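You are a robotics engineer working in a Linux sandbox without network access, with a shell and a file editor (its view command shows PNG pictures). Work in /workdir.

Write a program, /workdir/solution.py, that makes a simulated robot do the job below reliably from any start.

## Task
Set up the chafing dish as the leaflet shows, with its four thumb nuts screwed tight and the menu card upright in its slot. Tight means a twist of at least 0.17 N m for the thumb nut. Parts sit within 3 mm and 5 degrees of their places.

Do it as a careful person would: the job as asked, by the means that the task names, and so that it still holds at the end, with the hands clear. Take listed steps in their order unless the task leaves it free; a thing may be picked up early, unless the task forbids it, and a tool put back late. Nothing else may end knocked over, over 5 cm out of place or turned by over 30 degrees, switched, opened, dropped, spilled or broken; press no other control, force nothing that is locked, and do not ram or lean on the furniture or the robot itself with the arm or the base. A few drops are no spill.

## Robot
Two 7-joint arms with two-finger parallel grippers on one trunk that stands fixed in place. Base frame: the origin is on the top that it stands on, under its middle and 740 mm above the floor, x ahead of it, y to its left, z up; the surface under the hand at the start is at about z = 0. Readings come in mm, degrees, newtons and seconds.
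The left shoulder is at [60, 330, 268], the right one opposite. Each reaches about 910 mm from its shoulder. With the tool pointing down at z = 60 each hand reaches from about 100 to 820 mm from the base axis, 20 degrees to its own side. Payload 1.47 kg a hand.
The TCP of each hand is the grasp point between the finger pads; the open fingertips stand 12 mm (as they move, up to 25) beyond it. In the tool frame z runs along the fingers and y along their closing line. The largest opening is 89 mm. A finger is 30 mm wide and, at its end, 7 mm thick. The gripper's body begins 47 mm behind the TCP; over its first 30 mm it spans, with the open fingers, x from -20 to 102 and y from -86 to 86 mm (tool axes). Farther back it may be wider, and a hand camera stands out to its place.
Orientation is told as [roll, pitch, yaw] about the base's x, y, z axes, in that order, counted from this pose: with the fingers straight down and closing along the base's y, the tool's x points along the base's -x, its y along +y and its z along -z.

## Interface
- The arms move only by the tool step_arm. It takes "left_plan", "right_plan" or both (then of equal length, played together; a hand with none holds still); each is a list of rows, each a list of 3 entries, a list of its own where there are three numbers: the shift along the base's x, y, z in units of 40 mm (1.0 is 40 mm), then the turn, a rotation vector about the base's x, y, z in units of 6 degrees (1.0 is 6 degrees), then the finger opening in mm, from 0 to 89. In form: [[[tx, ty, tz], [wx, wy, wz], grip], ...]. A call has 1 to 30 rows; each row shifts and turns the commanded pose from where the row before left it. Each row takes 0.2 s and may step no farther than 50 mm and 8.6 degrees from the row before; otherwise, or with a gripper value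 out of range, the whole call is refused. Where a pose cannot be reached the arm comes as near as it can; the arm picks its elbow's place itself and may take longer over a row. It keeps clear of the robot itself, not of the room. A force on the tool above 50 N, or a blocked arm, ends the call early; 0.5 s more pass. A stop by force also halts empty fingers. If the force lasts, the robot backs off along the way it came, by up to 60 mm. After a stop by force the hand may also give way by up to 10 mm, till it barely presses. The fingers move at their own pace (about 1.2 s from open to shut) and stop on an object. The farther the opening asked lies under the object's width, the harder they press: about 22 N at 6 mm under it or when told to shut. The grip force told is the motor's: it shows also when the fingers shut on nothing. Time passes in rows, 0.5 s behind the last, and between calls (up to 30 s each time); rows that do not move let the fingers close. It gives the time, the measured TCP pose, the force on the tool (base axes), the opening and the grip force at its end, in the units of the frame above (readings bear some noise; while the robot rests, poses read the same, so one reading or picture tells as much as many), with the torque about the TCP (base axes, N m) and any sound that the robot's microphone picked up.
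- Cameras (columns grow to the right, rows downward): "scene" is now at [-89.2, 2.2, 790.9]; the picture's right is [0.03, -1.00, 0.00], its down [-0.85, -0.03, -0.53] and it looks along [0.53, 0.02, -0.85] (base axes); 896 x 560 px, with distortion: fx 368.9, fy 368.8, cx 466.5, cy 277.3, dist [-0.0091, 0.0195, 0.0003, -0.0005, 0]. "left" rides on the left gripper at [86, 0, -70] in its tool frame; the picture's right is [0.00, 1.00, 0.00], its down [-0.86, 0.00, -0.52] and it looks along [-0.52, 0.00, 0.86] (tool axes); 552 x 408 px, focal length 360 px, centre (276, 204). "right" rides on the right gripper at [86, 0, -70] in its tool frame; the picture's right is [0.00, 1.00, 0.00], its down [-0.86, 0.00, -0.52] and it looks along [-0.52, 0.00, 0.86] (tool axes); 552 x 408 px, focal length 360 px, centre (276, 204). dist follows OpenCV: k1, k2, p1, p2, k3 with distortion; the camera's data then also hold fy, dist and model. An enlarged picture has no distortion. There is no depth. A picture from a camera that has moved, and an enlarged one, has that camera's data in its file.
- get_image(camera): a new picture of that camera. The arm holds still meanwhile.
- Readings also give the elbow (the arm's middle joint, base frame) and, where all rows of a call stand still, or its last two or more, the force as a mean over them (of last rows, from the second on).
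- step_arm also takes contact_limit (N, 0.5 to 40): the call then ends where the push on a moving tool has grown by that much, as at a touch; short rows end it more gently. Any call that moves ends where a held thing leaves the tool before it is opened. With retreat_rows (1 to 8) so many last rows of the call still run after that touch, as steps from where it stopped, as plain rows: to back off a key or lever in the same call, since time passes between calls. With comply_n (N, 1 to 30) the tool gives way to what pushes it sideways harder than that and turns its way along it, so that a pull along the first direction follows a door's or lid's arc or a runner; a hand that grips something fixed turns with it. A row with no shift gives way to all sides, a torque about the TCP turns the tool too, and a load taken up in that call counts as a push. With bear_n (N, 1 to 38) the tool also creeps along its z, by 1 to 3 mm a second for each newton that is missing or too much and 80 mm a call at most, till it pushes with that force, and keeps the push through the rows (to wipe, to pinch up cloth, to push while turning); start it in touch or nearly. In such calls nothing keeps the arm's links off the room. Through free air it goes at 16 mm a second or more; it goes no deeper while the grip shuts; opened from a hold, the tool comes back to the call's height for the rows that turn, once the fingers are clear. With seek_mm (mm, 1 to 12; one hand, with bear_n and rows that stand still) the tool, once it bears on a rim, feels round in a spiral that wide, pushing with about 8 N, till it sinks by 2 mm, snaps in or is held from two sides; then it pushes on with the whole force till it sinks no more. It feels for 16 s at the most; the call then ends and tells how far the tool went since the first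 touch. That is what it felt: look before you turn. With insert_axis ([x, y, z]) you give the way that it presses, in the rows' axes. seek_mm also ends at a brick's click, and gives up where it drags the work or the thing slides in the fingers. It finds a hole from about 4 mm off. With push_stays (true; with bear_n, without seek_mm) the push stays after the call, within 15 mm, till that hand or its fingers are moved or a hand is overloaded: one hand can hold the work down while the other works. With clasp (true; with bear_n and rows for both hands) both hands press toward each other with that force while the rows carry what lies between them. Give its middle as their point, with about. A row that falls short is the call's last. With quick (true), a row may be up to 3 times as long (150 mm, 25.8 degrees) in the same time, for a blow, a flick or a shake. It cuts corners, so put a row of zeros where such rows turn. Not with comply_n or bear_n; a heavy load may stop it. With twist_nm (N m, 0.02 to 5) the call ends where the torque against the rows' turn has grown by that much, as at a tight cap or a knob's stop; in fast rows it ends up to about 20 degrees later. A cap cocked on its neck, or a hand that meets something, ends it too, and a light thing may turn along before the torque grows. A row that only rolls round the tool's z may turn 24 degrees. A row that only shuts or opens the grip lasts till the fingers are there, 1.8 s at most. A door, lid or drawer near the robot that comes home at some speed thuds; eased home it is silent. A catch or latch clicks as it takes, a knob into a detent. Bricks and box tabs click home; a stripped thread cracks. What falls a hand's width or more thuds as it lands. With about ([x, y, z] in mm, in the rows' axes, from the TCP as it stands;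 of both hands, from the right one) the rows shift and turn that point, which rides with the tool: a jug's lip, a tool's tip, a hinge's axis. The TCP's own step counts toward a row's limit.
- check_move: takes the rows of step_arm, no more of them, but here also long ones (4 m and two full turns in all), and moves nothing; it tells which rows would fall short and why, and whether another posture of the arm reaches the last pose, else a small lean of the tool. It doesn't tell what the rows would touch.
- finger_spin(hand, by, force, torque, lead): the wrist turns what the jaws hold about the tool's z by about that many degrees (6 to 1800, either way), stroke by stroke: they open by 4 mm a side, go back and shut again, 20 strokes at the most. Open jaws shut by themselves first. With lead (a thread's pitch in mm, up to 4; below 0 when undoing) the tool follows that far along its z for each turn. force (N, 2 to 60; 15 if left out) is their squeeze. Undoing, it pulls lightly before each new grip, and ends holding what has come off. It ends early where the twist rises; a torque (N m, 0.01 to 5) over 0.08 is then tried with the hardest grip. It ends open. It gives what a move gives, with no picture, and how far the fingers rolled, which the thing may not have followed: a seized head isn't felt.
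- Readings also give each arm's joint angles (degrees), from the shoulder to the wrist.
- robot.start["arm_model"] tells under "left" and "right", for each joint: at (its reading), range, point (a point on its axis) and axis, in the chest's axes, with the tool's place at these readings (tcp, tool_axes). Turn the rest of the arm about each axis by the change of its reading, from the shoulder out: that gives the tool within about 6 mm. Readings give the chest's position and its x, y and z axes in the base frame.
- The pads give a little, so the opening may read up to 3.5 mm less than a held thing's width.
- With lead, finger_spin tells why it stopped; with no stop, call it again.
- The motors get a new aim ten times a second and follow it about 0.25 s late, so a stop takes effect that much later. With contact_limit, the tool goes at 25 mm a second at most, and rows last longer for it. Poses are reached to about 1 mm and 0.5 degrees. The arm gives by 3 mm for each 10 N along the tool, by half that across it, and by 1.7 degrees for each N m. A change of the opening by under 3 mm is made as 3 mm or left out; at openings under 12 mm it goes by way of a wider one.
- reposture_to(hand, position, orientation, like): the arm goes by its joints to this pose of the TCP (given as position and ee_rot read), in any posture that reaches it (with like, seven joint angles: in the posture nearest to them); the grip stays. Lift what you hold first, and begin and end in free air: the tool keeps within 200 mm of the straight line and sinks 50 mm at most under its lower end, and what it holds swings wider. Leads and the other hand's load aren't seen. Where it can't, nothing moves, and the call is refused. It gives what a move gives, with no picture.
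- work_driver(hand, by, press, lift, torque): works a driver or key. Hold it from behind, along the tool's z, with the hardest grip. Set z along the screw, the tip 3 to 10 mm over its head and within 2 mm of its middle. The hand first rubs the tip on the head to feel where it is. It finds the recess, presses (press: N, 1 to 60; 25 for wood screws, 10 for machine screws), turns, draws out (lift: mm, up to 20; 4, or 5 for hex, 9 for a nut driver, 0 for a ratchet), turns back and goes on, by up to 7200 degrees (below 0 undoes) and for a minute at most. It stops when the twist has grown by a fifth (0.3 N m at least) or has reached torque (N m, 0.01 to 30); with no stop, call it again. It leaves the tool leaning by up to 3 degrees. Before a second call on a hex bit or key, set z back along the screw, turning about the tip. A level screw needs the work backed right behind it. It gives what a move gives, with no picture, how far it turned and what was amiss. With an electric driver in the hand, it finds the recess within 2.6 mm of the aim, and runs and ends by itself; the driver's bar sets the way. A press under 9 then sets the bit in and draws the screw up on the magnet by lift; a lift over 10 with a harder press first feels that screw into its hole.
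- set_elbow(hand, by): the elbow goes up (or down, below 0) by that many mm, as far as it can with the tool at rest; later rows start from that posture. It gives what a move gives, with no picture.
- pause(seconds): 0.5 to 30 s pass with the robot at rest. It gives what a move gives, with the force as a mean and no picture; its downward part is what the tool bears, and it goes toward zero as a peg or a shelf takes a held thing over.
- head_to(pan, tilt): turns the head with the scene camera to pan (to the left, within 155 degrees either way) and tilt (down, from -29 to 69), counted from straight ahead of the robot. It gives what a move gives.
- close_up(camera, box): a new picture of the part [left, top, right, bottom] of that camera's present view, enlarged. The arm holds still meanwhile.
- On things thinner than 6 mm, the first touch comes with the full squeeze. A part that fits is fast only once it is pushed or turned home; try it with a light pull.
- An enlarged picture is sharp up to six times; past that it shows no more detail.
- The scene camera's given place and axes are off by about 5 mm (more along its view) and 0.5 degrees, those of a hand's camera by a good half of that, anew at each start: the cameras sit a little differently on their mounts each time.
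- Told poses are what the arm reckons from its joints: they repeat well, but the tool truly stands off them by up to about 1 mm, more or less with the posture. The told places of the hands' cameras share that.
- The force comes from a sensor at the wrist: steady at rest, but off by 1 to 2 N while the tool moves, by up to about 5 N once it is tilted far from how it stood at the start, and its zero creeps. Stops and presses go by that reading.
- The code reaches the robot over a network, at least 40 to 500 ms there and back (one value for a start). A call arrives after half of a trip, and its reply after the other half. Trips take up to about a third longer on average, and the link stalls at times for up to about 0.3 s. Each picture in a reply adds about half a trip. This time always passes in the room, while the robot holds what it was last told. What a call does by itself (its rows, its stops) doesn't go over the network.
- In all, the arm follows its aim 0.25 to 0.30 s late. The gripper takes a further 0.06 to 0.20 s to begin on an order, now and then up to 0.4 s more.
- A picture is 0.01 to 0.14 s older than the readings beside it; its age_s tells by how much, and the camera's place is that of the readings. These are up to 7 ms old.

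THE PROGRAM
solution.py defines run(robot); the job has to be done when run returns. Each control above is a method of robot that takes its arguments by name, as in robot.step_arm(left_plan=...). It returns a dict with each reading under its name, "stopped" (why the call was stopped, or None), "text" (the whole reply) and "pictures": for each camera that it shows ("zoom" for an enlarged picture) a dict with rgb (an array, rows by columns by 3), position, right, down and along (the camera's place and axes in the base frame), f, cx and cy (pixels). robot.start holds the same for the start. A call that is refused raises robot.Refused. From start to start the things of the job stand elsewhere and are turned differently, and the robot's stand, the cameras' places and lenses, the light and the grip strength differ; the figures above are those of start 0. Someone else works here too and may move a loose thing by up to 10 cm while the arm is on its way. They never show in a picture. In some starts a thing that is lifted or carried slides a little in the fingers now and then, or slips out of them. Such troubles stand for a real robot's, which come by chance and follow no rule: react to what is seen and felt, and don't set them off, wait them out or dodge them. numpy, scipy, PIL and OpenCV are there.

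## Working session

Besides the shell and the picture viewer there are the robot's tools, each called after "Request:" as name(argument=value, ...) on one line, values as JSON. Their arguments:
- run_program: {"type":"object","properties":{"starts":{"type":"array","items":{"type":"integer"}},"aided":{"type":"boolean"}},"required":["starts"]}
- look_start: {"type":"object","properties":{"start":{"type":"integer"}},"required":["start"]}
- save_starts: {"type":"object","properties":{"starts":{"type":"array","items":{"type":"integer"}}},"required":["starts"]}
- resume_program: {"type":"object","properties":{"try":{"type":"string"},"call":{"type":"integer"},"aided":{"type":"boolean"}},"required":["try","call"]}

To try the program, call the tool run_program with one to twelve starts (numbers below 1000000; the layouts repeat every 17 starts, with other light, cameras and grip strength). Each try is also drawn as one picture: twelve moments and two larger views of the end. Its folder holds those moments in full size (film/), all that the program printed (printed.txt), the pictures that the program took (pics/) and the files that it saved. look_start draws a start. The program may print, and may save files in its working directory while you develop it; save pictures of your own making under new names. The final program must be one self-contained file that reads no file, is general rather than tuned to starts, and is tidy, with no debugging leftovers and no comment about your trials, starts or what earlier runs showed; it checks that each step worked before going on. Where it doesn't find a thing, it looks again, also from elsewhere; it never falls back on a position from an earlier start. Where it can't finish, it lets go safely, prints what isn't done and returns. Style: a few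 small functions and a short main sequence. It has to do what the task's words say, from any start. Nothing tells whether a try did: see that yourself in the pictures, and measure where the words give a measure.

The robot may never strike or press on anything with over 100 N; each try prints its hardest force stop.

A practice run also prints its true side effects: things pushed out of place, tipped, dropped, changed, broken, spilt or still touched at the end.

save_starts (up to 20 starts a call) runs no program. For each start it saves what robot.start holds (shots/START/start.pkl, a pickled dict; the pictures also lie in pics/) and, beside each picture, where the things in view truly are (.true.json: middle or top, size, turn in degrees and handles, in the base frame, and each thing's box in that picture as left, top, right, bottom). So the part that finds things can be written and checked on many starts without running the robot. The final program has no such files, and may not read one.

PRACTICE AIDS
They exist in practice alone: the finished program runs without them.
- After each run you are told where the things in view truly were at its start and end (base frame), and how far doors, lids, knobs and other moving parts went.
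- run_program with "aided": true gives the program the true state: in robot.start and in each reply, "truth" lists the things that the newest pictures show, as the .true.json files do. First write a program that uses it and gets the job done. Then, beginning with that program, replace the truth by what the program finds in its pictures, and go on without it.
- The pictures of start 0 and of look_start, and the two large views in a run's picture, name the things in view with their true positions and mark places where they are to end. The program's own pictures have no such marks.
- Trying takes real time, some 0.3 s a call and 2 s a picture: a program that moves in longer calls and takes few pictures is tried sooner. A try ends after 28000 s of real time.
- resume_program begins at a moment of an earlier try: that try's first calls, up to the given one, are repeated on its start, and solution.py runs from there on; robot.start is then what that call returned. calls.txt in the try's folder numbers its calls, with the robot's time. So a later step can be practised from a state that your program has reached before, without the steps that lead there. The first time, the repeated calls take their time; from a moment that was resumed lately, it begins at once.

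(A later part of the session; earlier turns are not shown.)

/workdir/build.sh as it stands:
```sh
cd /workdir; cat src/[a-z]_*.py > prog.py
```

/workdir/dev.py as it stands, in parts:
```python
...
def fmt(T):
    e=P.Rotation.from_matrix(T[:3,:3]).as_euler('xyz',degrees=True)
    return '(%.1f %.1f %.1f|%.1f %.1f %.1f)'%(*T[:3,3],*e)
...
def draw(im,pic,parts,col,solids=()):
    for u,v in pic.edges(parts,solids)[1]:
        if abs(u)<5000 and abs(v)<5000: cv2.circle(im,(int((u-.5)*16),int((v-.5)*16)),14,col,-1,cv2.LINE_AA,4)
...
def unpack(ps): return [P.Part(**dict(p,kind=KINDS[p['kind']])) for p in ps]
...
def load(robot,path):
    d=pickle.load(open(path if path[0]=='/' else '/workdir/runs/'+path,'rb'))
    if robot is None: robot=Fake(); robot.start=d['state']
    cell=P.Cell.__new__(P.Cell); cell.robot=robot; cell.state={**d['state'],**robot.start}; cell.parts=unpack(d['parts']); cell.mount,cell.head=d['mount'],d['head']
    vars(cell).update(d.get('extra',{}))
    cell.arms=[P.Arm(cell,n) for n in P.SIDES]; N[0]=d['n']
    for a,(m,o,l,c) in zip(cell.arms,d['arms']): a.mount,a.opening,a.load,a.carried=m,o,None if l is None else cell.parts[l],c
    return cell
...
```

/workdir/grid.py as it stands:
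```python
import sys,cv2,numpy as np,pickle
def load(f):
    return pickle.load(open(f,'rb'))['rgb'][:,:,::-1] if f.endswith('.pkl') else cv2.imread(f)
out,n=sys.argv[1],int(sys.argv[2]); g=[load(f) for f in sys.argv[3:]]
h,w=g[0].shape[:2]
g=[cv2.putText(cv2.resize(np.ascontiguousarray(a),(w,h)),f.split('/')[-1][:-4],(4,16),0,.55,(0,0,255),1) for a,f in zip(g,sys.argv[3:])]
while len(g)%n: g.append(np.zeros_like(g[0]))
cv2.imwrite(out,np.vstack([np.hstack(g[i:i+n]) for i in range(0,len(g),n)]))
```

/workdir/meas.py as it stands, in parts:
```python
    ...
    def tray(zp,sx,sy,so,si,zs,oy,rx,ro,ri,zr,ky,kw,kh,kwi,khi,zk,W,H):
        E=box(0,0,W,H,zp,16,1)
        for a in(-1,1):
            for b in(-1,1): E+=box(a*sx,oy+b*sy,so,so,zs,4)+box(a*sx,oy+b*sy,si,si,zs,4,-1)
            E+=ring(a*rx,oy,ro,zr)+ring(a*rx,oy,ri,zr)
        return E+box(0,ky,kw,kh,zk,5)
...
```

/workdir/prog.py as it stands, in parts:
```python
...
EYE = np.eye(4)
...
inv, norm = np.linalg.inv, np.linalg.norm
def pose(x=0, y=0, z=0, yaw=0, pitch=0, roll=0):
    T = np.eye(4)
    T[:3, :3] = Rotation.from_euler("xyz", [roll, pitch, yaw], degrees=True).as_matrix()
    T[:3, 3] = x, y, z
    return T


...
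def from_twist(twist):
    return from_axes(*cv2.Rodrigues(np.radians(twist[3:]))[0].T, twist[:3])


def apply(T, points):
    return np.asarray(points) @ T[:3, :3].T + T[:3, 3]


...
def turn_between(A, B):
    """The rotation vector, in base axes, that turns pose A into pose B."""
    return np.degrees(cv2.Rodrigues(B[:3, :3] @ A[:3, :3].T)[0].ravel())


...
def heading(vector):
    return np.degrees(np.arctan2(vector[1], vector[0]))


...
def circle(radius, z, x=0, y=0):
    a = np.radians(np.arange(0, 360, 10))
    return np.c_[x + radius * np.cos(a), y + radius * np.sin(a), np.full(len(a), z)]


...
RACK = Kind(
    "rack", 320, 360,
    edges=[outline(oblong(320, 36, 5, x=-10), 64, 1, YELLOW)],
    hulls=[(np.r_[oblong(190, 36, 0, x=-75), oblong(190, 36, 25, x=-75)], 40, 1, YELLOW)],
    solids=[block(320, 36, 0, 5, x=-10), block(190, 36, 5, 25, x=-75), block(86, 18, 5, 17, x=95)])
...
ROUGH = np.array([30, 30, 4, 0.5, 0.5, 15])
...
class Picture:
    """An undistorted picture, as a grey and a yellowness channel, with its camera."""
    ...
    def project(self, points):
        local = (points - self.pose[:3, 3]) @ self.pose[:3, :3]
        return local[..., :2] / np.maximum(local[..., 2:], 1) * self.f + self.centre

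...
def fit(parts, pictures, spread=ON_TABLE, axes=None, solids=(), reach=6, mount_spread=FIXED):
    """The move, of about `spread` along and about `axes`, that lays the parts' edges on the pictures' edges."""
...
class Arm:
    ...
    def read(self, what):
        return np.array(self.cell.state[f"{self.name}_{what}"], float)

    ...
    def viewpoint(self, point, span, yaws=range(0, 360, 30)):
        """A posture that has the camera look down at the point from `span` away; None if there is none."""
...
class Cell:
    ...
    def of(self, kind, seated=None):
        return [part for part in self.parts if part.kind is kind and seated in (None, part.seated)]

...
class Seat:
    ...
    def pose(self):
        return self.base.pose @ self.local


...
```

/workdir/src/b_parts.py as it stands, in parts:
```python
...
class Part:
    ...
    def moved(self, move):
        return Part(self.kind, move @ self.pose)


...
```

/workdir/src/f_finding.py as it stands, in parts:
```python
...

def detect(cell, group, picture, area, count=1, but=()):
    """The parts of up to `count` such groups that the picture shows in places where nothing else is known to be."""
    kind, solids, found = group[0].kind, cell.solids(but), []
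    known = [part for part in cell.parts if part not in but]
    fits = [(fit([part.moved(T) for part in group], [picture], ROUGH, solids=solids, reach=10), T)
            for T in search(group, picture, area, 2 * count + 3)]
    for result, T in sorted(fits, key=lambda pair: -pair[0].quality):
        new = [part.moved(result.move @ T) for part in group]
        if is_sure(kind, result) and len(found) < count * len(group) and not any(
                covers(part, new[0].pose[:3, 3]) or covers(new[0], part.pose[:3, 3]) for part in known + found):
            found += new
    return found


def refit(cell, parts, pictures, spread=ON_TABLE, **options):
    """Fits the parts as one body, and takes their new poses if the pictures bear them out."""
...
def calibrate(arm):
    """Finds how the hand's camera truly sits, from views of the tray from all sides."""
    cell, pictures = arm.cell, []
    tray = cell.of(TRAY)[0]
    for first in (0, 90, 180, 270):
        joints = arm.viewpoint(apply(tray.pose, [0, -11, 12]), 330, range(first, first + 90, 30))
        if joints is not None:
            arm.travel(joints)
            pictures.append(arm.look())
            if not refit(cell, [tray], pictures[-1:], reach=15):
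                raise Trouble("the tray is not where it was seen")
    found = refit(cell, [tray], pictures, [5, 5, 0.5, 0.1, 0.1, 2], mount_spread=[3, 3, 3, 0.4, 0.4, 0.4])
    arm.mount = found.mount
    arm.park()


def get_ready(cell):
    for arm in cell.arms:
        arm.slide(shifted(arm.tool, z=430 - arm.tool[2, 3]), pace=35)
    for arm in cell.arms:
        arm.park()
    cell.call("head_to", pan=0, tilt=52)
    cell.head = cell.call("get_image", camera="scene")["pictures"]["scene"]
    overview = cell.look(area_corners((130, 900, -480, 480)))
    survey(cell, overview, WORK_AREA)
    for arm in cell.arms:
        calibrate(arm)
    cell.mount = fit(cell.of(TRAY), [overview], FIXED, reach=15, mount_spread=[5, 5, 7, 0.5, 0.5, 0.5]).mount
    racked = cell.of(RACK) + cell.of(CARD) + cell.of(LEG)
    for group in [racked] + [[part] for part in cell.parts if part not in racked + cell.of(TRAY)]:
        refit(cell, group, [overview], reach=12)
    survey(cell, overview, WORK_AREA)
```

```bash
cd /workdir && cat runs/009_start0/log.txt | cut -c1-260 | head -70; cat runs/009_start5/log.txt | cut -c1-260| head -24; python grid.py v/a.png 3 runs/009_start0/o/*.jpg runs/009_start5/o/*.jpg
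```

```text
#1 step_arm l=3x[  0.   0. 100.   0.   0.   0.] g89 
     t1.3/1 [364.5, 143.7, 429.5] [0.0, -0.1, 0.1] F [-0.1, 0.1, -0.3] M [-0.01, -0.01, 0.0] gap 88.8 0.2 left joints allow a turn about the tool's z of: [30.0, -360.0]
#2 step_arm r=6x[  0.    0.  184.6   0.    0.    0. ] g89 
     t3.4/3 [417.9, -196.9, 430.1] [0.0, 0.0, 0.1] F [0.0, 0.1, -0.2] M [-0.01, 0.0, -0.01] gap 88.8 0.1 right joints allow a turn about the tool's z of: [330.0, -80.0]
#3 reposture_to hand=left pos=[444, 296, 405] ori=[0, 0, 101] lik=[11, -16, -5, 104, -2, 92, -72] 
     t5.9/5 [444.0, 296.5, 404.9] [0.0, -0.5, 101.0] F [-0.1, 0.0, 0.1] M [0.0, -0.01, 0.0] gap 88.8 0.0
#4 reposture_to hand=left pos=[442, 485, 378] ori=[0, 0, -158] lik=[-22, -12, 0, 105, 0, 87, 0] 
     t8.4/9 [442.5, 485.2, 377.7] [-0.1, 0.0, -158.0] F [0.0, -0.2, 0.3] M [0.02, 0.0, 0.0] gap 88.8 0.0
#5 reposture_to hand=right pos=[453, -331, 414] ori=[1, -1, -101] lik=[22, -16, -18, 102, -6, 92, -74] 
     t10.9/11 [453.0, -330.7, 413.3] [1.2, -0.7, -101.1] F [0.0, 0.1, 0.0] M [-0.01, 0.0, 0.0] gap 88.8 0.0
#6 reposture_to hand=right pos=[442, -485, 378] ori=[0, 0, 158] lik=[-22, -12, 0, 105, 0, 87, 0] 
     t13.4/14 [442.6, -484.9, 377.4] [0.0, 0.0, 157.9] F [0.0, 0.1, -0.2] M [-0.01, 0.0, -0.01] gap 88.8 0.0
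#7 head_to pan=0 tilt=52
#8 get_image camera=scene
#9 close_up camera=scene box=[226, 164, 708, 465]
#10 reposture_to hand=left pos=[592, 209, 331] ori=[5, 6, 131] lik=[10, 12, -1, 85, 8, 81, -42] 
     t48.4/79 [592.4, 211.4, 332.1] [5.2, 6.3, 130.6] F [0.0, -0.1, 0.2] M [0.03, -0.01, 0.0] gap 88.8 0.1
#11 reposture_to hand=left pos=[518, -143, 240] ori=[0, 16, 60] lik=[41, 37, 0, 66, 16, 75, -83] 
     t51.1/82 [518.9, -142.3, 240.1] [0.2, 16.1, 60.2] F [-0.2, 0.4, 0.1] M [-0.06, -0.03, 0.03] gap 88.8 0.0
#12 close_up camera=left box=[0, 0, 552, 408]
   fit burner tray 1 OK q0.80 n111 (515.8 -125.4 0.1|0.0 -0.1 138.3) d [-6.16  7.08 -0.  ] [-0.    0.    0.31] err[-1.8  1.8  0.1] yaw0.3 tilt0 0.0s
#13 reposture_to hand=left pos=[523, -139, 240] ori=[0, 16, 90] lik=[42, 29, 0, 79, 14, 62, -54] 
     t54.0/85 [522.8, -139.5, 239.5] [0.1, 16.3, 90.0] F [-0.1, 0.2, 0.0] M [-0.03, -0.02, 0.01] gap 88.8 0.0
#14 close_up camera=left box=[0, 0, 552, 408]
   fit burner tray 1 OK q0.82 n119 (515.6 -126.7 0.1|0.0 -0.0 138.3) d [-0.19 -1.34 -0.  ] [-0.    0.    0.03] err[-2.   0.5  0.1] yaw0.3 tilt0 0.0s
#15 reposture_to hand=left pos=[545, -119, 240] ori=[0, 16, 180] lik=[46, 29, 0, 79, -13, 61, 52] 
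     t57.6/89 [545.3, -118.5, 240.0] [0.1, 16.1, -179.8] F [-0.1, -0.5, -0.3] M [0.08, -0.03, 0.01] gap 88.8 0.0
#16 close_up camera=left box=[0, 0, 552, 408]
   fit burner tray 1 OK q0.90 n123 (518.4 -129.6 0.1|0.0 -0.0 138.3) d [ 2.77 -2.91 -0.  ] [ 0.   -0.   -0.01] err[ 0.7 -2.4  0.1] yaw0.3 tilt0 0.0s
#17 reposture_to hand=left pos=[526, -41, 226] ori=[0, 1, -90] lik=[39, 25, 0, 83, -1, 72, 129] 
     t60.6/92 [525.8, -41.0, 226.9] [0.0, 0.9, -89.9] F [-0.3, -0.3, 0.1] M [0.05, -0.04, 0.0] gap 88.8 0.0
#18 close_up camera=left box=[0, 0, 552, 408]
   fit burner tray 1 OK q0.89 n129 (521.8 -126.5 0.1|0.0 -0.0 138.3) d [ 3.4   3.16 -0.  ] [ 0.   -0.   -0.02] err[4.1 0.7 0.1] yaw0.3 tilt0 0.0s
   fit burner tray 1 OK q0.90 n489 (518.6 -126.6 -0.1|0.0 -0.0 138.2) d [-3.25 -0.09 -0.26] [ 0.   -0.02 -0.13] err[ 0.9  0.6 -0.1] yaw0.2 tilt0 0.1s mount (-3.6 -1.0 -0.5|-0.2 0.1 0.1)
#19 reposture_to hand=left pos=[566, 257, 318] ori=[0, 0, -124] lik=[9, 7, -1, 94, 0, 80, 64] 
     t63.7/96 [566.3, 257.3, 317.2] [-0.4, -0.2, -123.8] F [-0.1, -0.3, 0.0] M [0.04, -0.01, 0.0] gap 88.8 0.0
#20 reposture_to hand=left pos=[442, 485, 378] ori=[0, 0, -158] lik=[-22, -12, 0, 105, 0, 87, 0] 
     t66.0/98 [442.6, 485.0, 378.3] [0.0, 0.2, -157.8] F [0.0, -0.5, 0.1] M [0.08, 0.0, 0.0] gap 88.8 0.2
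#21 reposture_to hand=right pos=[515, -138, 240] ori=[0, 16, 60] lik=[27, 15, 0, 94, -9, 84, 149] 
     t70.1/102 [514.2, -137.3, 239.3] [0.1, 16.2, 60.1] F [0.0, 0.3, -0.3] M [-0.04, 0.0, 0.0] gap 88.8 0.1
#22 close_up camera=right box=[0, 0, 552, 408]
   fit burner tray 1 OK q0.60 n118 (520.2 -126.9 -0.1|0.0 -0.0 137.9) d [ 1.61 -0.3  -0.  ] [-0.   -0.   -0.27] err[ 2.6  0.3 -0.1] yaw-0.1 tilt0 0.0s
#23 reposture_to hand=right pos=[528, -141, 240] ori=[0, 16, 90] lik=[28, 12, 0, 100, -15, 76, 123] 
     t72.1/105 [527.4, -141.2, 239.0] [0.2, 16.1, 89.9] F [-0.2, 0.4, -0.4] M [-0.06, -0.04, 0.01] gap 88.8 0.1
#24 close_up camera=right box=[0, 0, 552, 408]
   fit burner tray 1 OK q0.63 n120 (520.0 -126.1 -0.1|0.0 -0.0 137.9) d [-0.14  0.74 -0.  ] [-0.   -0.   -0.05] err[ 2.4  1.  -0.1] yaw-0.1 tilt0 0.0s
#25 reposture_to hand=right pos=[550, -118, 240] ori=[0, 16, 180] lik=[26, 2, 0, 118, -10, 46, 31] 
     t75.5/109 [549.1, -117.8, 239.0] [0.0, 16.2, 180.0] F [0.1, 0.2, -0.2] M [-0.03, -0.01, 0.0] gap 88.8 0.0
#26 close_up camera=right box=[0, 0, 552, 408]
   fit burner tray 1 FAIL q0.52 n127 (516.4 -123.9 -0.1|0.0 -0.0 137.9) d [-3.62  2.18 -0.  ] [ 0.   -0.    0.07] err[-1.2  3.2 -0.1] yaw-0.1 tilt0 0.0s
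Traceback (most recent call last):
  File "/workdir/dev.py", line 89, in run
    try: fn(Proxy(robot))
         ~~^^^^^^^^^^^^^^
  File "solution.py", line 18, in run
    cell=Cell(robot); get_ready(cell); save(cell,'ready')
                      ~~~~~~~~~^^^^^^
  File "/workdir/prog.py", line 755, in get_ready
    calibrate(arm)
    ~~~~~~~~~^^^^^
  File "/workdir/prog.py", line 739, in calibrate
    raise Trouble("the tray is not where it was seen")
prog.Trouble: the tray is not where it was seen

#1 step_arm l=6x[  0.    0.  178.4   0.    0.    0. ] g89 
     t1.9/2 [472.5, 449.5, 430.0] [0.1, 0.0, 0.0] F [-0.1, 0.1, -0.3] M [0.0, -0.01, 0.0] gap 88.8 0.1 left joints allow a turn about the tool's z of: [330.0, -60.0]
#2 step_arm r=4x[  0.    0.  127.4   0.    0.    0. ] g89 
     t3.5/3 [389.1, -36.5, 429.1] [0.1, 0.0, -0.1] F [0.4, 0.0, -0.4] M [0.0, 0.06, 0.0] gap 88.8 0.1 right joints allow a turn about the tool's z of: [310.0, -30.0]
#3 reposture_to hand=left pos=[442, 485, 378] ori=[0, 0, -158] lik=[-22, -12, 0, 105, 0, 87, 0] 
     t7.6/7 [442.4, 484.8, 377.7] [-0.2, 0.1, -158.0] F [-0.2, 0.2, 0.0] M [-0.03, -0.02, 0.0] gap 88.8 0.1
#4 reposture_to hand=right pos=[442, -485, 378] ori=[0, 0, 158] lik=[-22, -12, 0, 105, 0, 87, 0] 
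     t11.3/11 [442.2, -484.7, 377.9] [-0.3, 0.0, 157.8] F [-0.2, 0.0, -0.2] M [0.0, -0.02, 0.0] gap 88.8 0.2
#5 head_to pan=0 tilt=52
#6 get_image camera=scene
#7 close_up camera=scene box=[222, 162, 710, 467]
#8 reposture_to hand=left pos=[535, 88, 233] ori=[0, 16, 60] lik=[20, 14, 0, 100, 17, 70, -106] 
     t46.6/73 [535.3, 88.1, 232.3] [0.0, 16.0, 60.1] F [0.0, 0.0, 0.1] M [0.01, -0.01, 0.01] gap 88.8 0.0
#9 close_up camera=left box=[0, 0, 552, 408]
   fit burner tray 1 FAIL q0.51 n111 (531.2 110.9 -7.1|-0.1 -0.1 90.6) d [-3.99  3.44  0.  ] [ 0.    0.   -0.15] err[-0.8 -2.  -7. ] yaw-0.4 tilt0 0.0s
Traceback (most recent call last):
  File "/workdir/dev.py", line 89, in run
    try: fn(Proxy(robot))
         ~~^^^^^^^^^^^^^^
  File "solution.py", line 18, in run
    cell=Cell(robot); get_ready(cell); save(cell,'ready')
                      ~~~~~~~~~^^^^^^
  File "/workdir/prog.py", line 755, in get_ready
    calibrate(arm)
```

View /workdir/v/a.png

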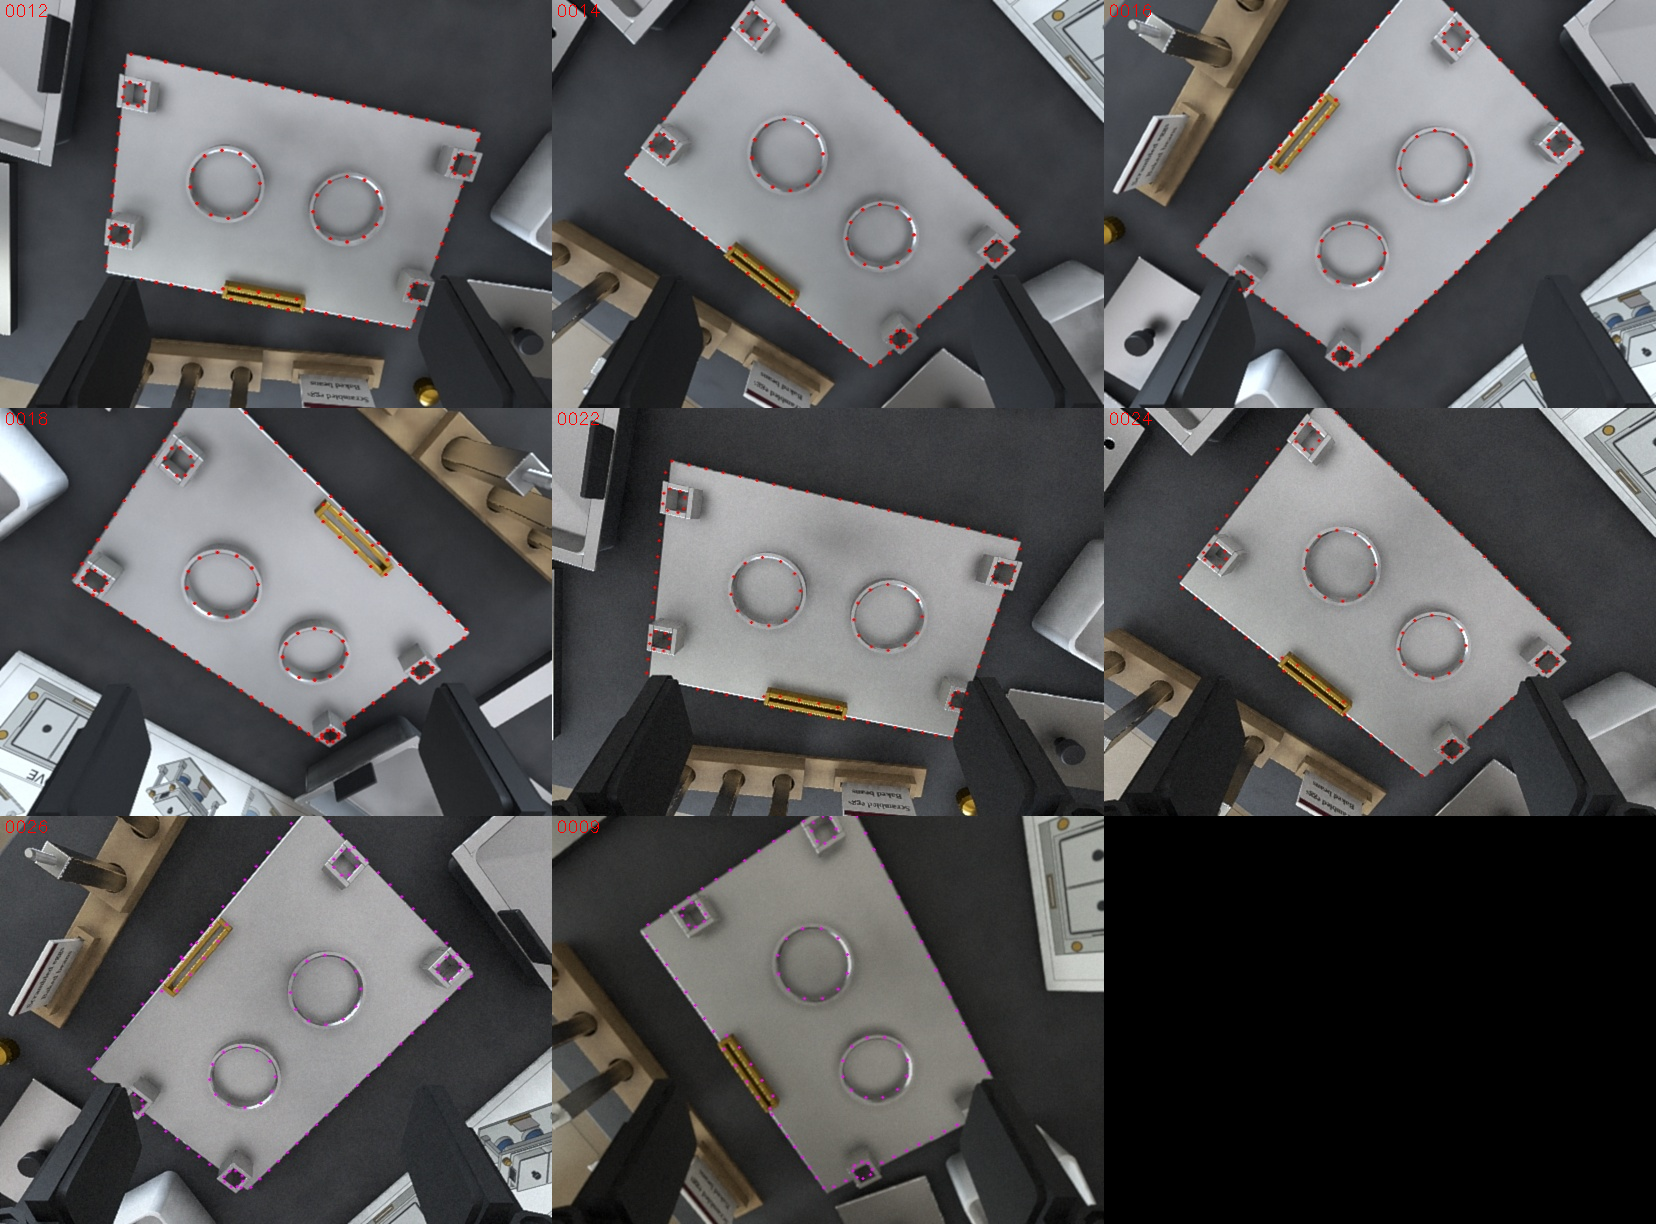

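```bash
cd /workdir && python - <<'E'
s=open('src/f_finding.py').read()
s=s.replace('''def detect(''','''def levelled(T):
    return pose(*T[:2, 3], 0, heading(T[:3, 0]))


def detect(''')
s=s.replace("new = [part.moved(result.move @ T) for part in group]","new = [part.moved(levelled(result.move @ T)) for part in group]")
s=s.replace('''    for first in (0, 90, 180, 270):
        joints = arm.viewpoint(apply(tray.pose, [0, -11, 12]), 330, range(first, first + 90, 30))
''','''    for first, x, span in ((0, 0, 330), (90, 90, 200), (180, 0, 330), (270, -90, 200)):
        joints = arm.viewpoint(apply(tray.pose, [x, -11, 12]), span, range(first, first + 90, 30))
''')
s=s.replace("pictures[-1:], reach=15):","pictures[-1:], ROUGH, reach=15):")
s=s.replace('''    found = refit(cell, [tray], pictures, [5, 5, 0.5, 0.1, 0.1, 2], mount_spread=[3, 3, 3, 0.4, 0.4, 0.4])
''','''            tray.pose = levelled(tray.pose)
    found = refit(cell, [tray], pictures, [5, 5, 0.1, 0.02, 0.02, 2], reach=8, mount_spread=[3, 3, 3, 0.4, 0.4, 0.4])
''')
s=s.replace('''    racked = cell.of(RACK)''','''    overview.pose = overview.told @ cell.mount
    racked = cell.of(RACK)''') if False else s
open('src/f_finding.py','w').write(s)
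E
sh build.sh; cat > lg.sh <<'E'
# usage: lg.sh RUN [grep-pattern]  -- compact log
grep -E "${2:-.}" /workdir/runs/$1/log.txt | sed -e 's/ *\(left\|right\) joints allow.*\]//' | cut -c1-${W:-230}
E
```

```text
(no output)
```

Request:
run_program(starts=[0,5], aided=true)

```text
start 0: the program ran to its end; ended at 91 s after 35 calls; force stops 0; side effects: none; picture: runs/010_start0/film.png
truly, at the start (base frame, mm): burner tray middle [525.0, -119.0, 17.0], turned 138.0 degrees; square leg middle [771.0, -76.0, 66.0], turned 144.0 degrees; square leg middle [731.0, -46.0, 66.0], turned 144.0 degrees; square leg middle [690.0, -17.0, 66.0], turned 144.0 degrees; square leg middle [650.0, 12.0, 66.0], turned 144.0 degrees; fuel can middle [405.0, 251.0, 21.0], turned 129.0 degrees; fuel can middle [367.0, 343.0, 21.0], turned 127.0 degrees; pan frame middle [891.0, -307.0, 6.0], turned 139.0 degrees; water pan middle [684.0, -392.0, 35.0], turned 133.0 degrees; food dish middle [288.0, 21.0, 32.0], turned -149.0 degrees; dish lid middle [384.0, 120.0, 16.0], turned -129.0 degrees; food dish middle [148.0, 149.0, 32.0], turned -139.0 degrees; dish lid middle [268.0, 235.0, 16.0], turned -139.0 degrees; menu card middle [573.0, 68.0, 33.0], turned 144.0 degrees; thumb nut middle [526.0, 179.0, 10.0], turned 131.0 degrees; thumb nut middle [485.0, 224.0, 10.0], turned 153.0 degrees
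truly, at the end (base frame, mm): burner tray middle [525.0, -119.0, 17.0], turned 138.0 degrees; square leg middle [731.0, -46.0, 66.0], turned 144.0 degrees; square leg middle [690.0, -17.0, 66.0], turned 144.0 degrees; square leg middle [650.0, 12.0, 66.0], turned 144.0 degrees; fuel can middle [405.0, 251.0, 21.0], turned 129.0 degrees; fuel can middle [367.0, 343.0, 21.0], turned 127.0 degrees; pan frame middle [891.0, -307.0, 6.0], turned 139.0 degrees; water pan middle [684.0, -392.0, 35.0], turned 133.0 degrees; food dish middle [288.0, 21.0, 32.0], turned -149.0 degrees; dish lid middle [384.0, 120.0, 16.0], turned -129.0 degrees; food dish middle [148.0, 149.0, 32.0], turned -139.0 degrees; dish lid middle [268.0, 235.0, 16.0], turned -139.0 degrees; menu card middle [573.0, 68.0, 33.0], turned 144.0 degrees; thumb nut middle [526.0, 179.0, 10.0], turned 131.0 degrees; thumb nut middle [485.0, 224.0, 10.0], turned 153.0 degrees; thumb nut middle [495.0, 142.0, 10.0], turned 120.0 degrees
EXC Trouble('the fuel can is not where it was')

start 5: the program ran to its end; ended at 104 s after 43 calls; force stops 0; side effects: cd fuel0 is still touched; picture: runs/010_start5/film.png
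truly, at the start (base frame, mm): burner tray middle [543.0, 113.0, 17.0], turned 91.0 degrees; square leg middle [732.0, -47.0, 66.0], turned 91.0 degrees; square leg middle [732.0, 3.0, 66.0], turned 91.0 degrees; square leg middle [731.0, 53.0, 66.0], turned 91.0 degrees; square leg middle [730.0, 103.0, 66.0], turned 91.0 degrees; fuel can middle [751.0, 449.0, 21.0], turned 85.0 degrees; fuel can middle [759.0, 560.0, 21.0], turned 89.0 degrees; pan frame middle [674.0, -273.0, 6.0], turned 93.0 degrees; water pan middle [476.0, -209.0, 35.0], turned 90.0 degrees; food dish middle [470.0, 366.0, 32.0], turned -180.0 degrees; dish lid middle [601.0, 365.0, 16.0], turned 173.0 degrees; food dish middle [432.0, 527.0, 32.0], turned 177.0 degrees; dish lid middle [563.0, 560.0, 16.0], turned 179.0 degrees; menu card middle [729.0, 198.0, 33.0], turned 91.0 degrees; thumb nut middle [767.0, 320.0, 10.0], turned 88.0 degrees; thumb nut middle [780.0, 370.0, 10.0], turned 93.0 degrees
truly, at the end (base frame, mm): burner tray middle [543.0, 113.0, 17.0], turned 91.0 degrees; square leg middle [732.0, -47.0, 66.0], turned 91.0 degrees; square leg middle [732.0, 3.0, 66.0], turned 91.0 degrees; fuel can middle [535.0, 61.0, 133.0], turned -6.0 degrees; fuel can middle [759.0, 560.0, 21.0], turned 89.0 degrees; pan frame middle [674.0, -273.0, 6.0], turned 93.0 degrees; water pan middle [476.0, -209.0, 35.0], turned 90.0 degrees; food dish middle [470.0, 366.0, 32.0], turned -180.0 degrees; dish lid middle [601.0, 365.0, 16.0], turned 173.0 degrees; food dish middle [432.0, 527.0, 32.0], turned 177.0 degrees; dish lid middle [563.0, 560.0, 16.0], turned 179.0 degrees; menu card middle [729.0, 198.0, 33.0], turned 91.0 degrees; thumb nut middle [767.0, 320.0, 10.0],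 turned 88.0 degrees; thumb nut middle [780.0, 370.0, 10.0], turned 93.0 degrees; thumb nut middle [711.0, 301.0, 10.0], turned 102.0 degrees; thumb nut middle [719.0, 371.0, 10.0], turned 99.0 degrees
EXC Trouble('the fuel can is not in the hand as it should be')
```

```bash
cd /workdir && sh lg.sh 010_start0 'mount|^[a-z]|PLAN|fit [^b]' | grep -v '^prog' | head -42; sh lg.sh 010_start5 | sed -n '/PLAN/,$p' | grep -v -e '^  File' -e '^    [a-z~^ ][^t]' | head -40; python grid.py v/a.png 3 $(ls runs/010_start0/o/*.jpg | tail -1) $(ls runs/010_start5/o/*.jpg | tail -5)
```

```text
   fit burner tray 1 OK q0.87 n365 (518.6 -126.5 -0.0|-0.0 -0.0 138.1) d [-2.28  0.67 -0.  ] [ 0.  -0.  -0.3] err[ 0.9  0.6 -0. ] yaw0.1 tilt0 0.1s mount (-2.6 -1.1 -0.6|-0.2 -0.1 0.2)
   fit burner tray 1 OK q0.87 n366 (517.5 -126.8 -0.0|0.0 -0.0 138.1) d [ 1.34  0.27 -0.  ] [0.   0.   0.32] err[-0.1  0.4 -0. ] yaw0.1 tilt0 0.1s mount (1.2 2.0 -3.8|0.4 0.1 -0.3)
   fit rack 6 OK q0.84 n363 (649.9 13.3 -0.0|-0.0 -0.0 144.3) d [-1.57  6.18 -0.  ] [ 0.   -0.    0.15]  0.1s
   fit leaflet 1 OK q0.82 n79 (422.7 -316.1 -0.0|0.0 -0.0 138.3) d [-3.51  5.08 -0.  ] [-0.    0.    0.15]  0.0s
   fit pan frame 1 OK q0.98 n190 (891.7 -306.6 0.0|-0.0 0.0 139.3) d [0.31 5.7  0.  ] [-0.  -0.   0.2] err[0.7 0.4 0. ] yaw0.3 tilt0 0.0s
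   fit water pan 1 OK q0.93 n124 (684.8 -391.9 0.0|-0.0 0.0 132.8) d [-1.65  5.3   0.  ] [-0.   -0.    0.23] err[0.8 0.1 0. ] yaw-0.2 tilt0 0.0s
   fit food dish 1 OK q0.97 n112 (147.3 149.3 0.0|-0.0 -0.0 41.2) d [-4.99  4.82  0.  ] [-0.  -0.   0.2] err[-0.7  0.3  0. ] yaw0.2 tilt0 0.0s
   fit food dish 1 OK q0.91 n112 (288.1 21.2 0.0|-0.0 0.0 31.4) d [-4.94  5.19  0.  ] [-0.   -0.    0.22] err[0.1 0.2 0. ] yaw0.4 tilt0 0.0s
   fit dish lid 1 OK q0.92 n76 (267.2 236.3 -0.0|0.0 -0.0 41.0) d [-6.45  4.65 -0.  ] [ 0.   -0.    0.13] err[-0.8  1.3  2. ] yaw-0.0 tilt0 0.0s
   fit dish lid 1 OK q0.88 n73 (384.3 121.1 -0.0|0.0 -0.0 50.9) d [-5.71  5.33 -0.  ] [ 0.    0.   -0.14] err[0.3 1.1 2. ] yaw-0.1 tilt0 0.0s
   fit fuel can 1 OK q0.76 n56 (365.1 343.8 -0.0|-0.0 0.0 -11.7) d [-7.09  4.57 -0.  ] [-0.    0.   -4.57] err[-1.9  0.8 -0. ] yaw0.3 tilt0 0.0s
   fit fuel can 1 OK q0.75 n56 (404.0 252.2 -0.0|-0.0 0.0 6.1) d [-6.99  4.63 -0.  ] [-0.    0.    5.32] err[-1.   1.2 -0. ] yaw0.1 tilt0 0.0s
   fit thumb nut 1 OK q0.75 n17 (783.1 -89.5 -0.0|0.0 -0.0 -0.8) d [-5.2   6.67 -0.  ] [ 0.   -0.   -0.63] err[ 257.1 -268.5   -0.5] yaw0.2 tilt0 0.0s
   fit thumb nut 1 OK q0.63 n32 (496.5 144.7 -0.0|0.0 -0.0 -1.0) d [-5.51  5.85 -0.  ] [ 0.  -0.  -0.9] err[-29.5 -34.3  -0.5] yaw-0.0 tilt0 0.0s
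   fit thumb nut 1 OK q0.54 n32 (465.1 178.8 -0.0|0.0 -0.0 -3.0) d [-5.43  5.76 -0.  ] [ 0.   -0.   -1.34] err[-19.9 -45.2  -0.5] yaw-0.0 tilt0 0.0s
   fit thumb nut 1 OK q0.54 n32 (527.2 181.7 -0.0|-0.0 -0.0 -3.0) d [-5.78  6.07 -0.  ] [-0.   -0.   -0.83] err[ 1.2  2.7 -0.5] yaw0.0 tilt0 0.0s
burner tray (517.5 -126.8 -0.0|0.0 -0.0 138.1)
leaflet (422.7 -316.1 -0.0|0.0 -0.0 138.3)
rack (649.9 13.3 -0.0|-0.0 -0.0 144.3)
menu card (572.8 68.8 5.0|-0.0 -0.0 144.3)
leg (649.9 13.3 5.0|-0.0 -0.0 144.3)
leg (690.5 -15.9 5.0|-0.0 -0.0 144.3)
leg (731.1 -45.1 5.0|-0.0 -0.0 144.3)
leg (771.7 -74.3 5.0|-0.0 -0.0 144.3)
pan frame (891.7 -306.6 0.0|-0.0 0.0 139.3)
water pan (684.8 -391.9 0.0|-0.0 0.0 132.8)
food dish (147.3 149.3 0.0|-0.0 -0.0 41.2)
food dish (288.1 21.2 0.0|-0.0 0.0 31.4)
dish lid (267.2 236.3 -0.0|0.0 -0.0 41.0)
dish lid (384.3 121.1 -0.0|0.0 -0.0 50.9)
fuel can (365.1 343.8 -0.0|-0.0 0.0 -11.7)
fuel can (404.0 252.2 -0.0|-0.0 0.0 6.1)
thumb nut (783.1 -89.5 -0.0|0.0 -0.0 -0.8)
thumb nut (496.5 144.7 -0.0|0.0 -0.0 -1.0)
thumb nut (465.1 178.8 -0.0|0.0 -0.0 -3.0)
thumb nut (527.2 181.7 -0.0|-0.0 -0.0 -3.0)
== PLAN fuel can right 2.694784875491416 Hold(x=0, y=0, low=17, yaw=270, width=58, cost=0) (0.0 0.0 38.2|180.0 0.0 90.0) [ 59.42  47.54   0.    62.06   0.    70.41 -36.65] [ 18.47  15.19   0.   111.02   0.    53.79 -29.67] 0.33761
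   fit fuel can 1 OK q0.76 n56 (405.0 251.5 -0.0|-0.0 0.0 9.1) d [ 1.06 -0.77 -0.  ] [0.   0.   2.98] err[ 0.   0.5 -0. ] yaw0.1 tilt0 0.0s
   fit fuel can 1 FAIL q0.54 n34 (405.4 251.3 -0.0|0.0 0.0 20.1) d [ 0.39 -0.2   0.  ] [ 0.    0.   11.02] err[ 0.4  0.3 -0. ] yaw0.1 tilt0 0.0s
== PLAN fuel can left 10.631213622486799 Hold(x=0, y=0, low=17, yaw=330, width=58, cost=0) (-1.1 0.6 40.9|180.0 12.0 150.0) [-12.81  46.33   0.    65.88  11.22  61.34 119.95] [ 25.39  19.1    0.   105.4   14.32  57.04  78.7 ] 0.59
#28 reposture_to hand=left pos=[749, 451, 141] ori=[0, -12, -42] lik=[-13, 46, 0, 66, 11, 61, 120] 
     t87.5/101 [749.7, 450.2, 140.8] [-0.1, -12.0, -42.5] F [0.1, -0.2, 0.0] M [0.03, 0.01, 0.0] gap 88.8 0.0
#29 step_arm l=1x[0 0 0 0 0 0] g88 
     t88.4/102 [749.7, 451.0, 140.7] [-0.1, -12.0, -42.5] F [-0.1, -0.2, 0.0] M [0.03, -0.01, 0.02] gap 88.8 0.1
#30 close_up camera=left box=[166, 39, 385, 202]
   fit fuel can 1 OK q0.76 n56 (750.5 447.8 -0.0|0.0 0.0 -9.5) d [ 0.09 -2.12 -0.  ] [0.   0.   2.86] err[-0.5 -1.2 -0. ] yaw0.5 tilt0 0.0s
#31 step_arm l=4x[ -0.2  -2.3 -69.8   0.1  -0.1   3. ] g72 
     t90.5/104 [749.9, 448.5, 71.6] [0.1, -12.0, -39.5] F [0.4, -0.2, 0.2] M [0.03, 0.05, 0.01] gap 72.0 0.1
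#32 close_up camera=left box=[136, 106, 415, 312]
   fit fuel can 1 OK q0.63 n35 (750.5 447.6 -0.0|0.0 0.0 2.3) d [-0.05 -0.25  0.  ] [ 0.    0.   11.86] err[-0.5 -1.4 -0. ] yaw0.3 tilt0 0.0s
#33 step_arm l=4x[ -0.6  -0.3 -30.7  -0.1   0.1  11.8] g72 contact_limit=6 
     t93.0/106 [749.4, 448.6, 40.3] [-0.1, -11.9, -27.6] F [0.0, 0.2, 0.0] M [-0.01, 0.0, 0.0] gap 72.0 0.1
#34 step_arm l=1x[-0.1 -0.4  0.6  0.  -0.1 -0.1] g72 
     t94.0/107 [749.1, 448.2, 40.7] [-0.1, -12.0, -27.7] F [0.1, -0.1, 0.0] M [0.03, 0.01, 0.01] gap 72.0 0.0
#35 step_arm l=1x[ 0.2 -0.   0.2  0.1 -0.   0. ] g72 
     t94.9/107 [749.1, 448.2, 40.7] [-0.1, -12.0, -27.7] F [0.1, -0.2, -0.2] M [0.03, 0.01, 0.01] gap 72.0 0.1
#36 step_arm l=1x[ 0.2 -0.   0.2  0.1 -0.   0. ] g72 
     t95.9/108 [749.2, 448.2, 40.7] [-0.1, -12.0, -27.7] F [0.1, -0.3, 0.0] M [0.06, 0.01, 0.02] gap 72.0 0.0
#37 step_arm l=1x[0 0 0 0 0 0] g48 
     t97.5/110 [749.9, 448.0, 41.0] [0.3, -12.1, -27.7] F [0.1, -0.3, -0.1] M [0.05, 0.01, 0.02] gap 57.2 22.9
#38 step_arm l=4x[ 0.  0. 25.  0.  0.  0.] g48 
     t99.1/111 [749.1, 447.9, 65.7] [0.3, -12.0, -27.7] F [0.0, -0.4, -1.1] M [0.06, -0.01, 0.01] gap 57.2 23.4
#39 step_arm l=4x[ 0.  0. 75.  0.  0.  0.] g48 
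     t100.6/114 [749.0, 448.3, 140.6] [0.3, -12.0, -27.7] F [0.1, -0.3, -1.4] M [0.04, 0.0, 0.01] gap 57.2 22.7
#40 close_up camera=left box=[117, 156, 435, 390]
   fit fuel can 1 OK q0.74 n28 (748.3 448.9 104.0|-1.1 -2.1 2.3) d [-1.95  0.98  4.29] [-1.23 -1.98 -0.05] err[-2.5  0.2  4. ] yaw0.3 tilt0 0.0s
#41 reposture_to hand=left pos=[534, 60, 153] ori=[0, -12, -119] lik=[25, 19, 0, 105, 14, 57, 79] 
     t103.2/117 [533.2, 60.6, 152.6] [0.2, -12.1, -118.8] F [0.2, -0.3, -1.2] M [0.05, 0.02, 0.0] gap 57.2 22.7
#42 close_up camera=left box=[0, 0, 552, 408]
   fit burner tray 1 OK q0.87 n44 (530.9 112.8 -0.1|0.0 -0.0 91.3) d [-0.99 -0.8  -0.07] [0.01 0.   0.01] err[-1.1  0.  -0.1] yaw0.3 tilt0 0.0s
#43 close_up camera=left box=[109, 156, 444, 403]
   fit fuel can 1 FAIL q0.42 n28 (534.2 60.9 115.0|-0.8 -2.9 -88.6) d [ 0.52 -0.37 -1.01] [-0.79 -0.43  0.16] err[-0.5  1.   3. ] yaw0.4 tilt0 0.0s
Traceback (most recent call last):
prog.Trouble: the fuel can is not in the hand as it should be
```

View /workdir/v/a.png

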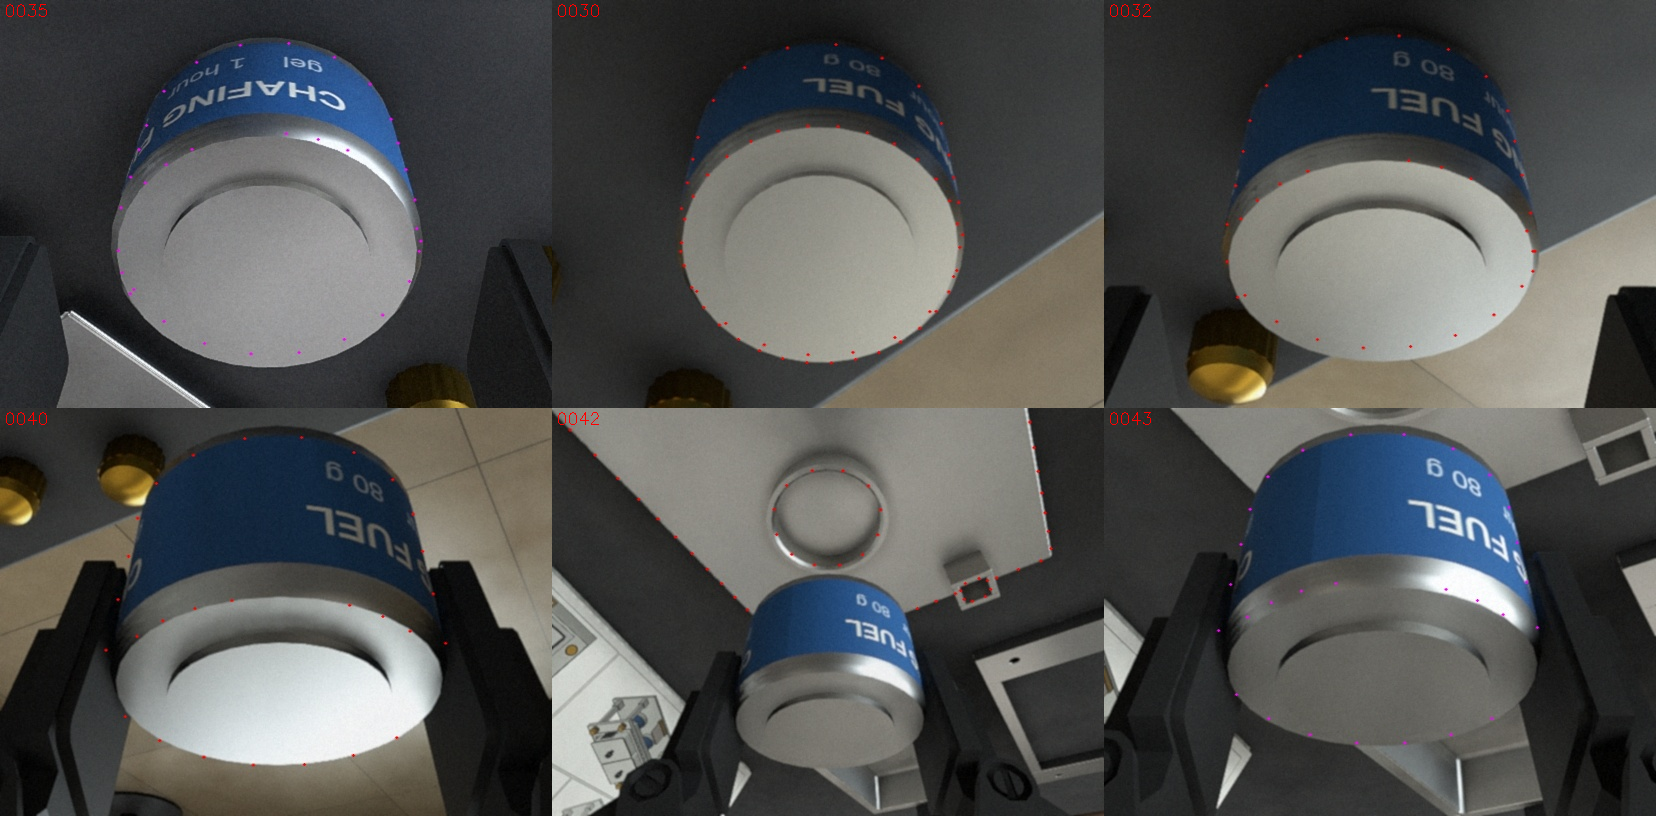

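```bash
cd /workdir && cat > rec.py <<'E'
"""offline access to recorded fits"""
import dev,pickle,glob,sys,cv2,numpy as np
from prog import *
import prog as P
def rec(f):
    d=pickle.load(open(f,'rb')); d['parts']=dev.unpack(d['parts']); d['others']=dev.unpack(d['others']); d['pics']=[Picture(a,*b) for a,b in d['pics']]; return d
def show(ims,n=3,out='v/a.png',s=1):
    ims=[cv2.resize(a,(int(552*s),int(408*s)),interpolation=cv2.INTER_AREA if s<1 else cv2.INTER_CUBIC) for a in ims]
    while len(ims)%n: ims.append(0*ims[0])
    cv2.imwrite(out,np.vstack([np.hstack(ims[i:i+n]) for i in range(0,len(ims),n)]))
def side(pic,T,R,Z,s=8):
    """picture laid on the plane through the part's axis that faces the camera (x>0 toward the camera) and across it"""
    e=apply(inv(T),pic.pose[:3,3]); a=heading(e); out=[]
    for b in (a,a+90):
        X,Zs=np.meshgrid(np.arange(-R,R,1/s),np.arange(Z[1],Z[0],-1/s))
        uv=(pic.project(apply(T@pose(yaw=b),np.stack([X,0*X,Zs],-1)))-.5).astype('f')
        im=cv2.remap(pic.im,uv,None,cv2.INTER_CUBIC)
        for x in range(-R,R,5):
            for z in range(0,Z[1],5): cv2.circle(im,(int((x+R)*s),int((Z[1]-z)*s)),1+(x%10==0 and z%10==0),(0,0,255),-1)
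        out.append(im)
    return out
def lp(f,cal=pickle.load(open('/workdir/cal0.pkl','rb'))):
    p=pickle.load(open(f,'rb')); st=p['state']; h=min(('left','right'),key=lambda h:norm(np.array(st[h+'_position'])-p['position']))
    return Picture(p,from_twist(cal[h=='left']))
if __name__=='__main__':
    ims=[]
    for f in sys.argv[1:]:
        d=rec(f); k=dict(d['k']); solids=[s for p in d['others'] for s in p.solids]
        r=fit(d['parts'],d['pics'],*d['a'],solids=solids,**k); after=[p.moved(r.move) for p in d['parts']]
        print(f[-30:],f'q{r.quality:.2f} n{r.count}',dev.fmt(after[0].pose),(after[0].pose-d['parts'][0].pose)[:3,3],turn_between(EYE,r.move))
        dev.draw(d['pics'][-1].im,d['pics'][-1],after,(0,0,255),solids); ims.append(d['pics'][-1].im)
    show(ims,4 if len(ims)>6 else 3,s=.75 if len(ims)>6 else 1)
E
cat > t1.py <<'E'
from rec import *
T=pose(405.2,251.3)
pics=[rec(f)['pics'][0] for f in sorted(glob.glob('runs/010_start0/o/003[35]_can.pkl'))]+[lp('runs/007_start0/can0.pkl'),lp('runs/007_start0/can1.pkl')]
a=np.hstack([side(p,T,35,(-3,47),6)[0] for p in pics])
pics=[lp('runs/007_start0/nut0.pkl'),lp('runs/007_start0/nut1.pkl')]
b=np.hstack([cv2.resize(p.im,(420,310)) for p in pics+[lp('runs/007_start0/lid0.pkl'),lp('runs/007_start0/lid1.pkl')]])
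cv2.imwrite('v/a.png',np.vstack([a,b]))
E
python t1.py
```

```text
(no output)
```

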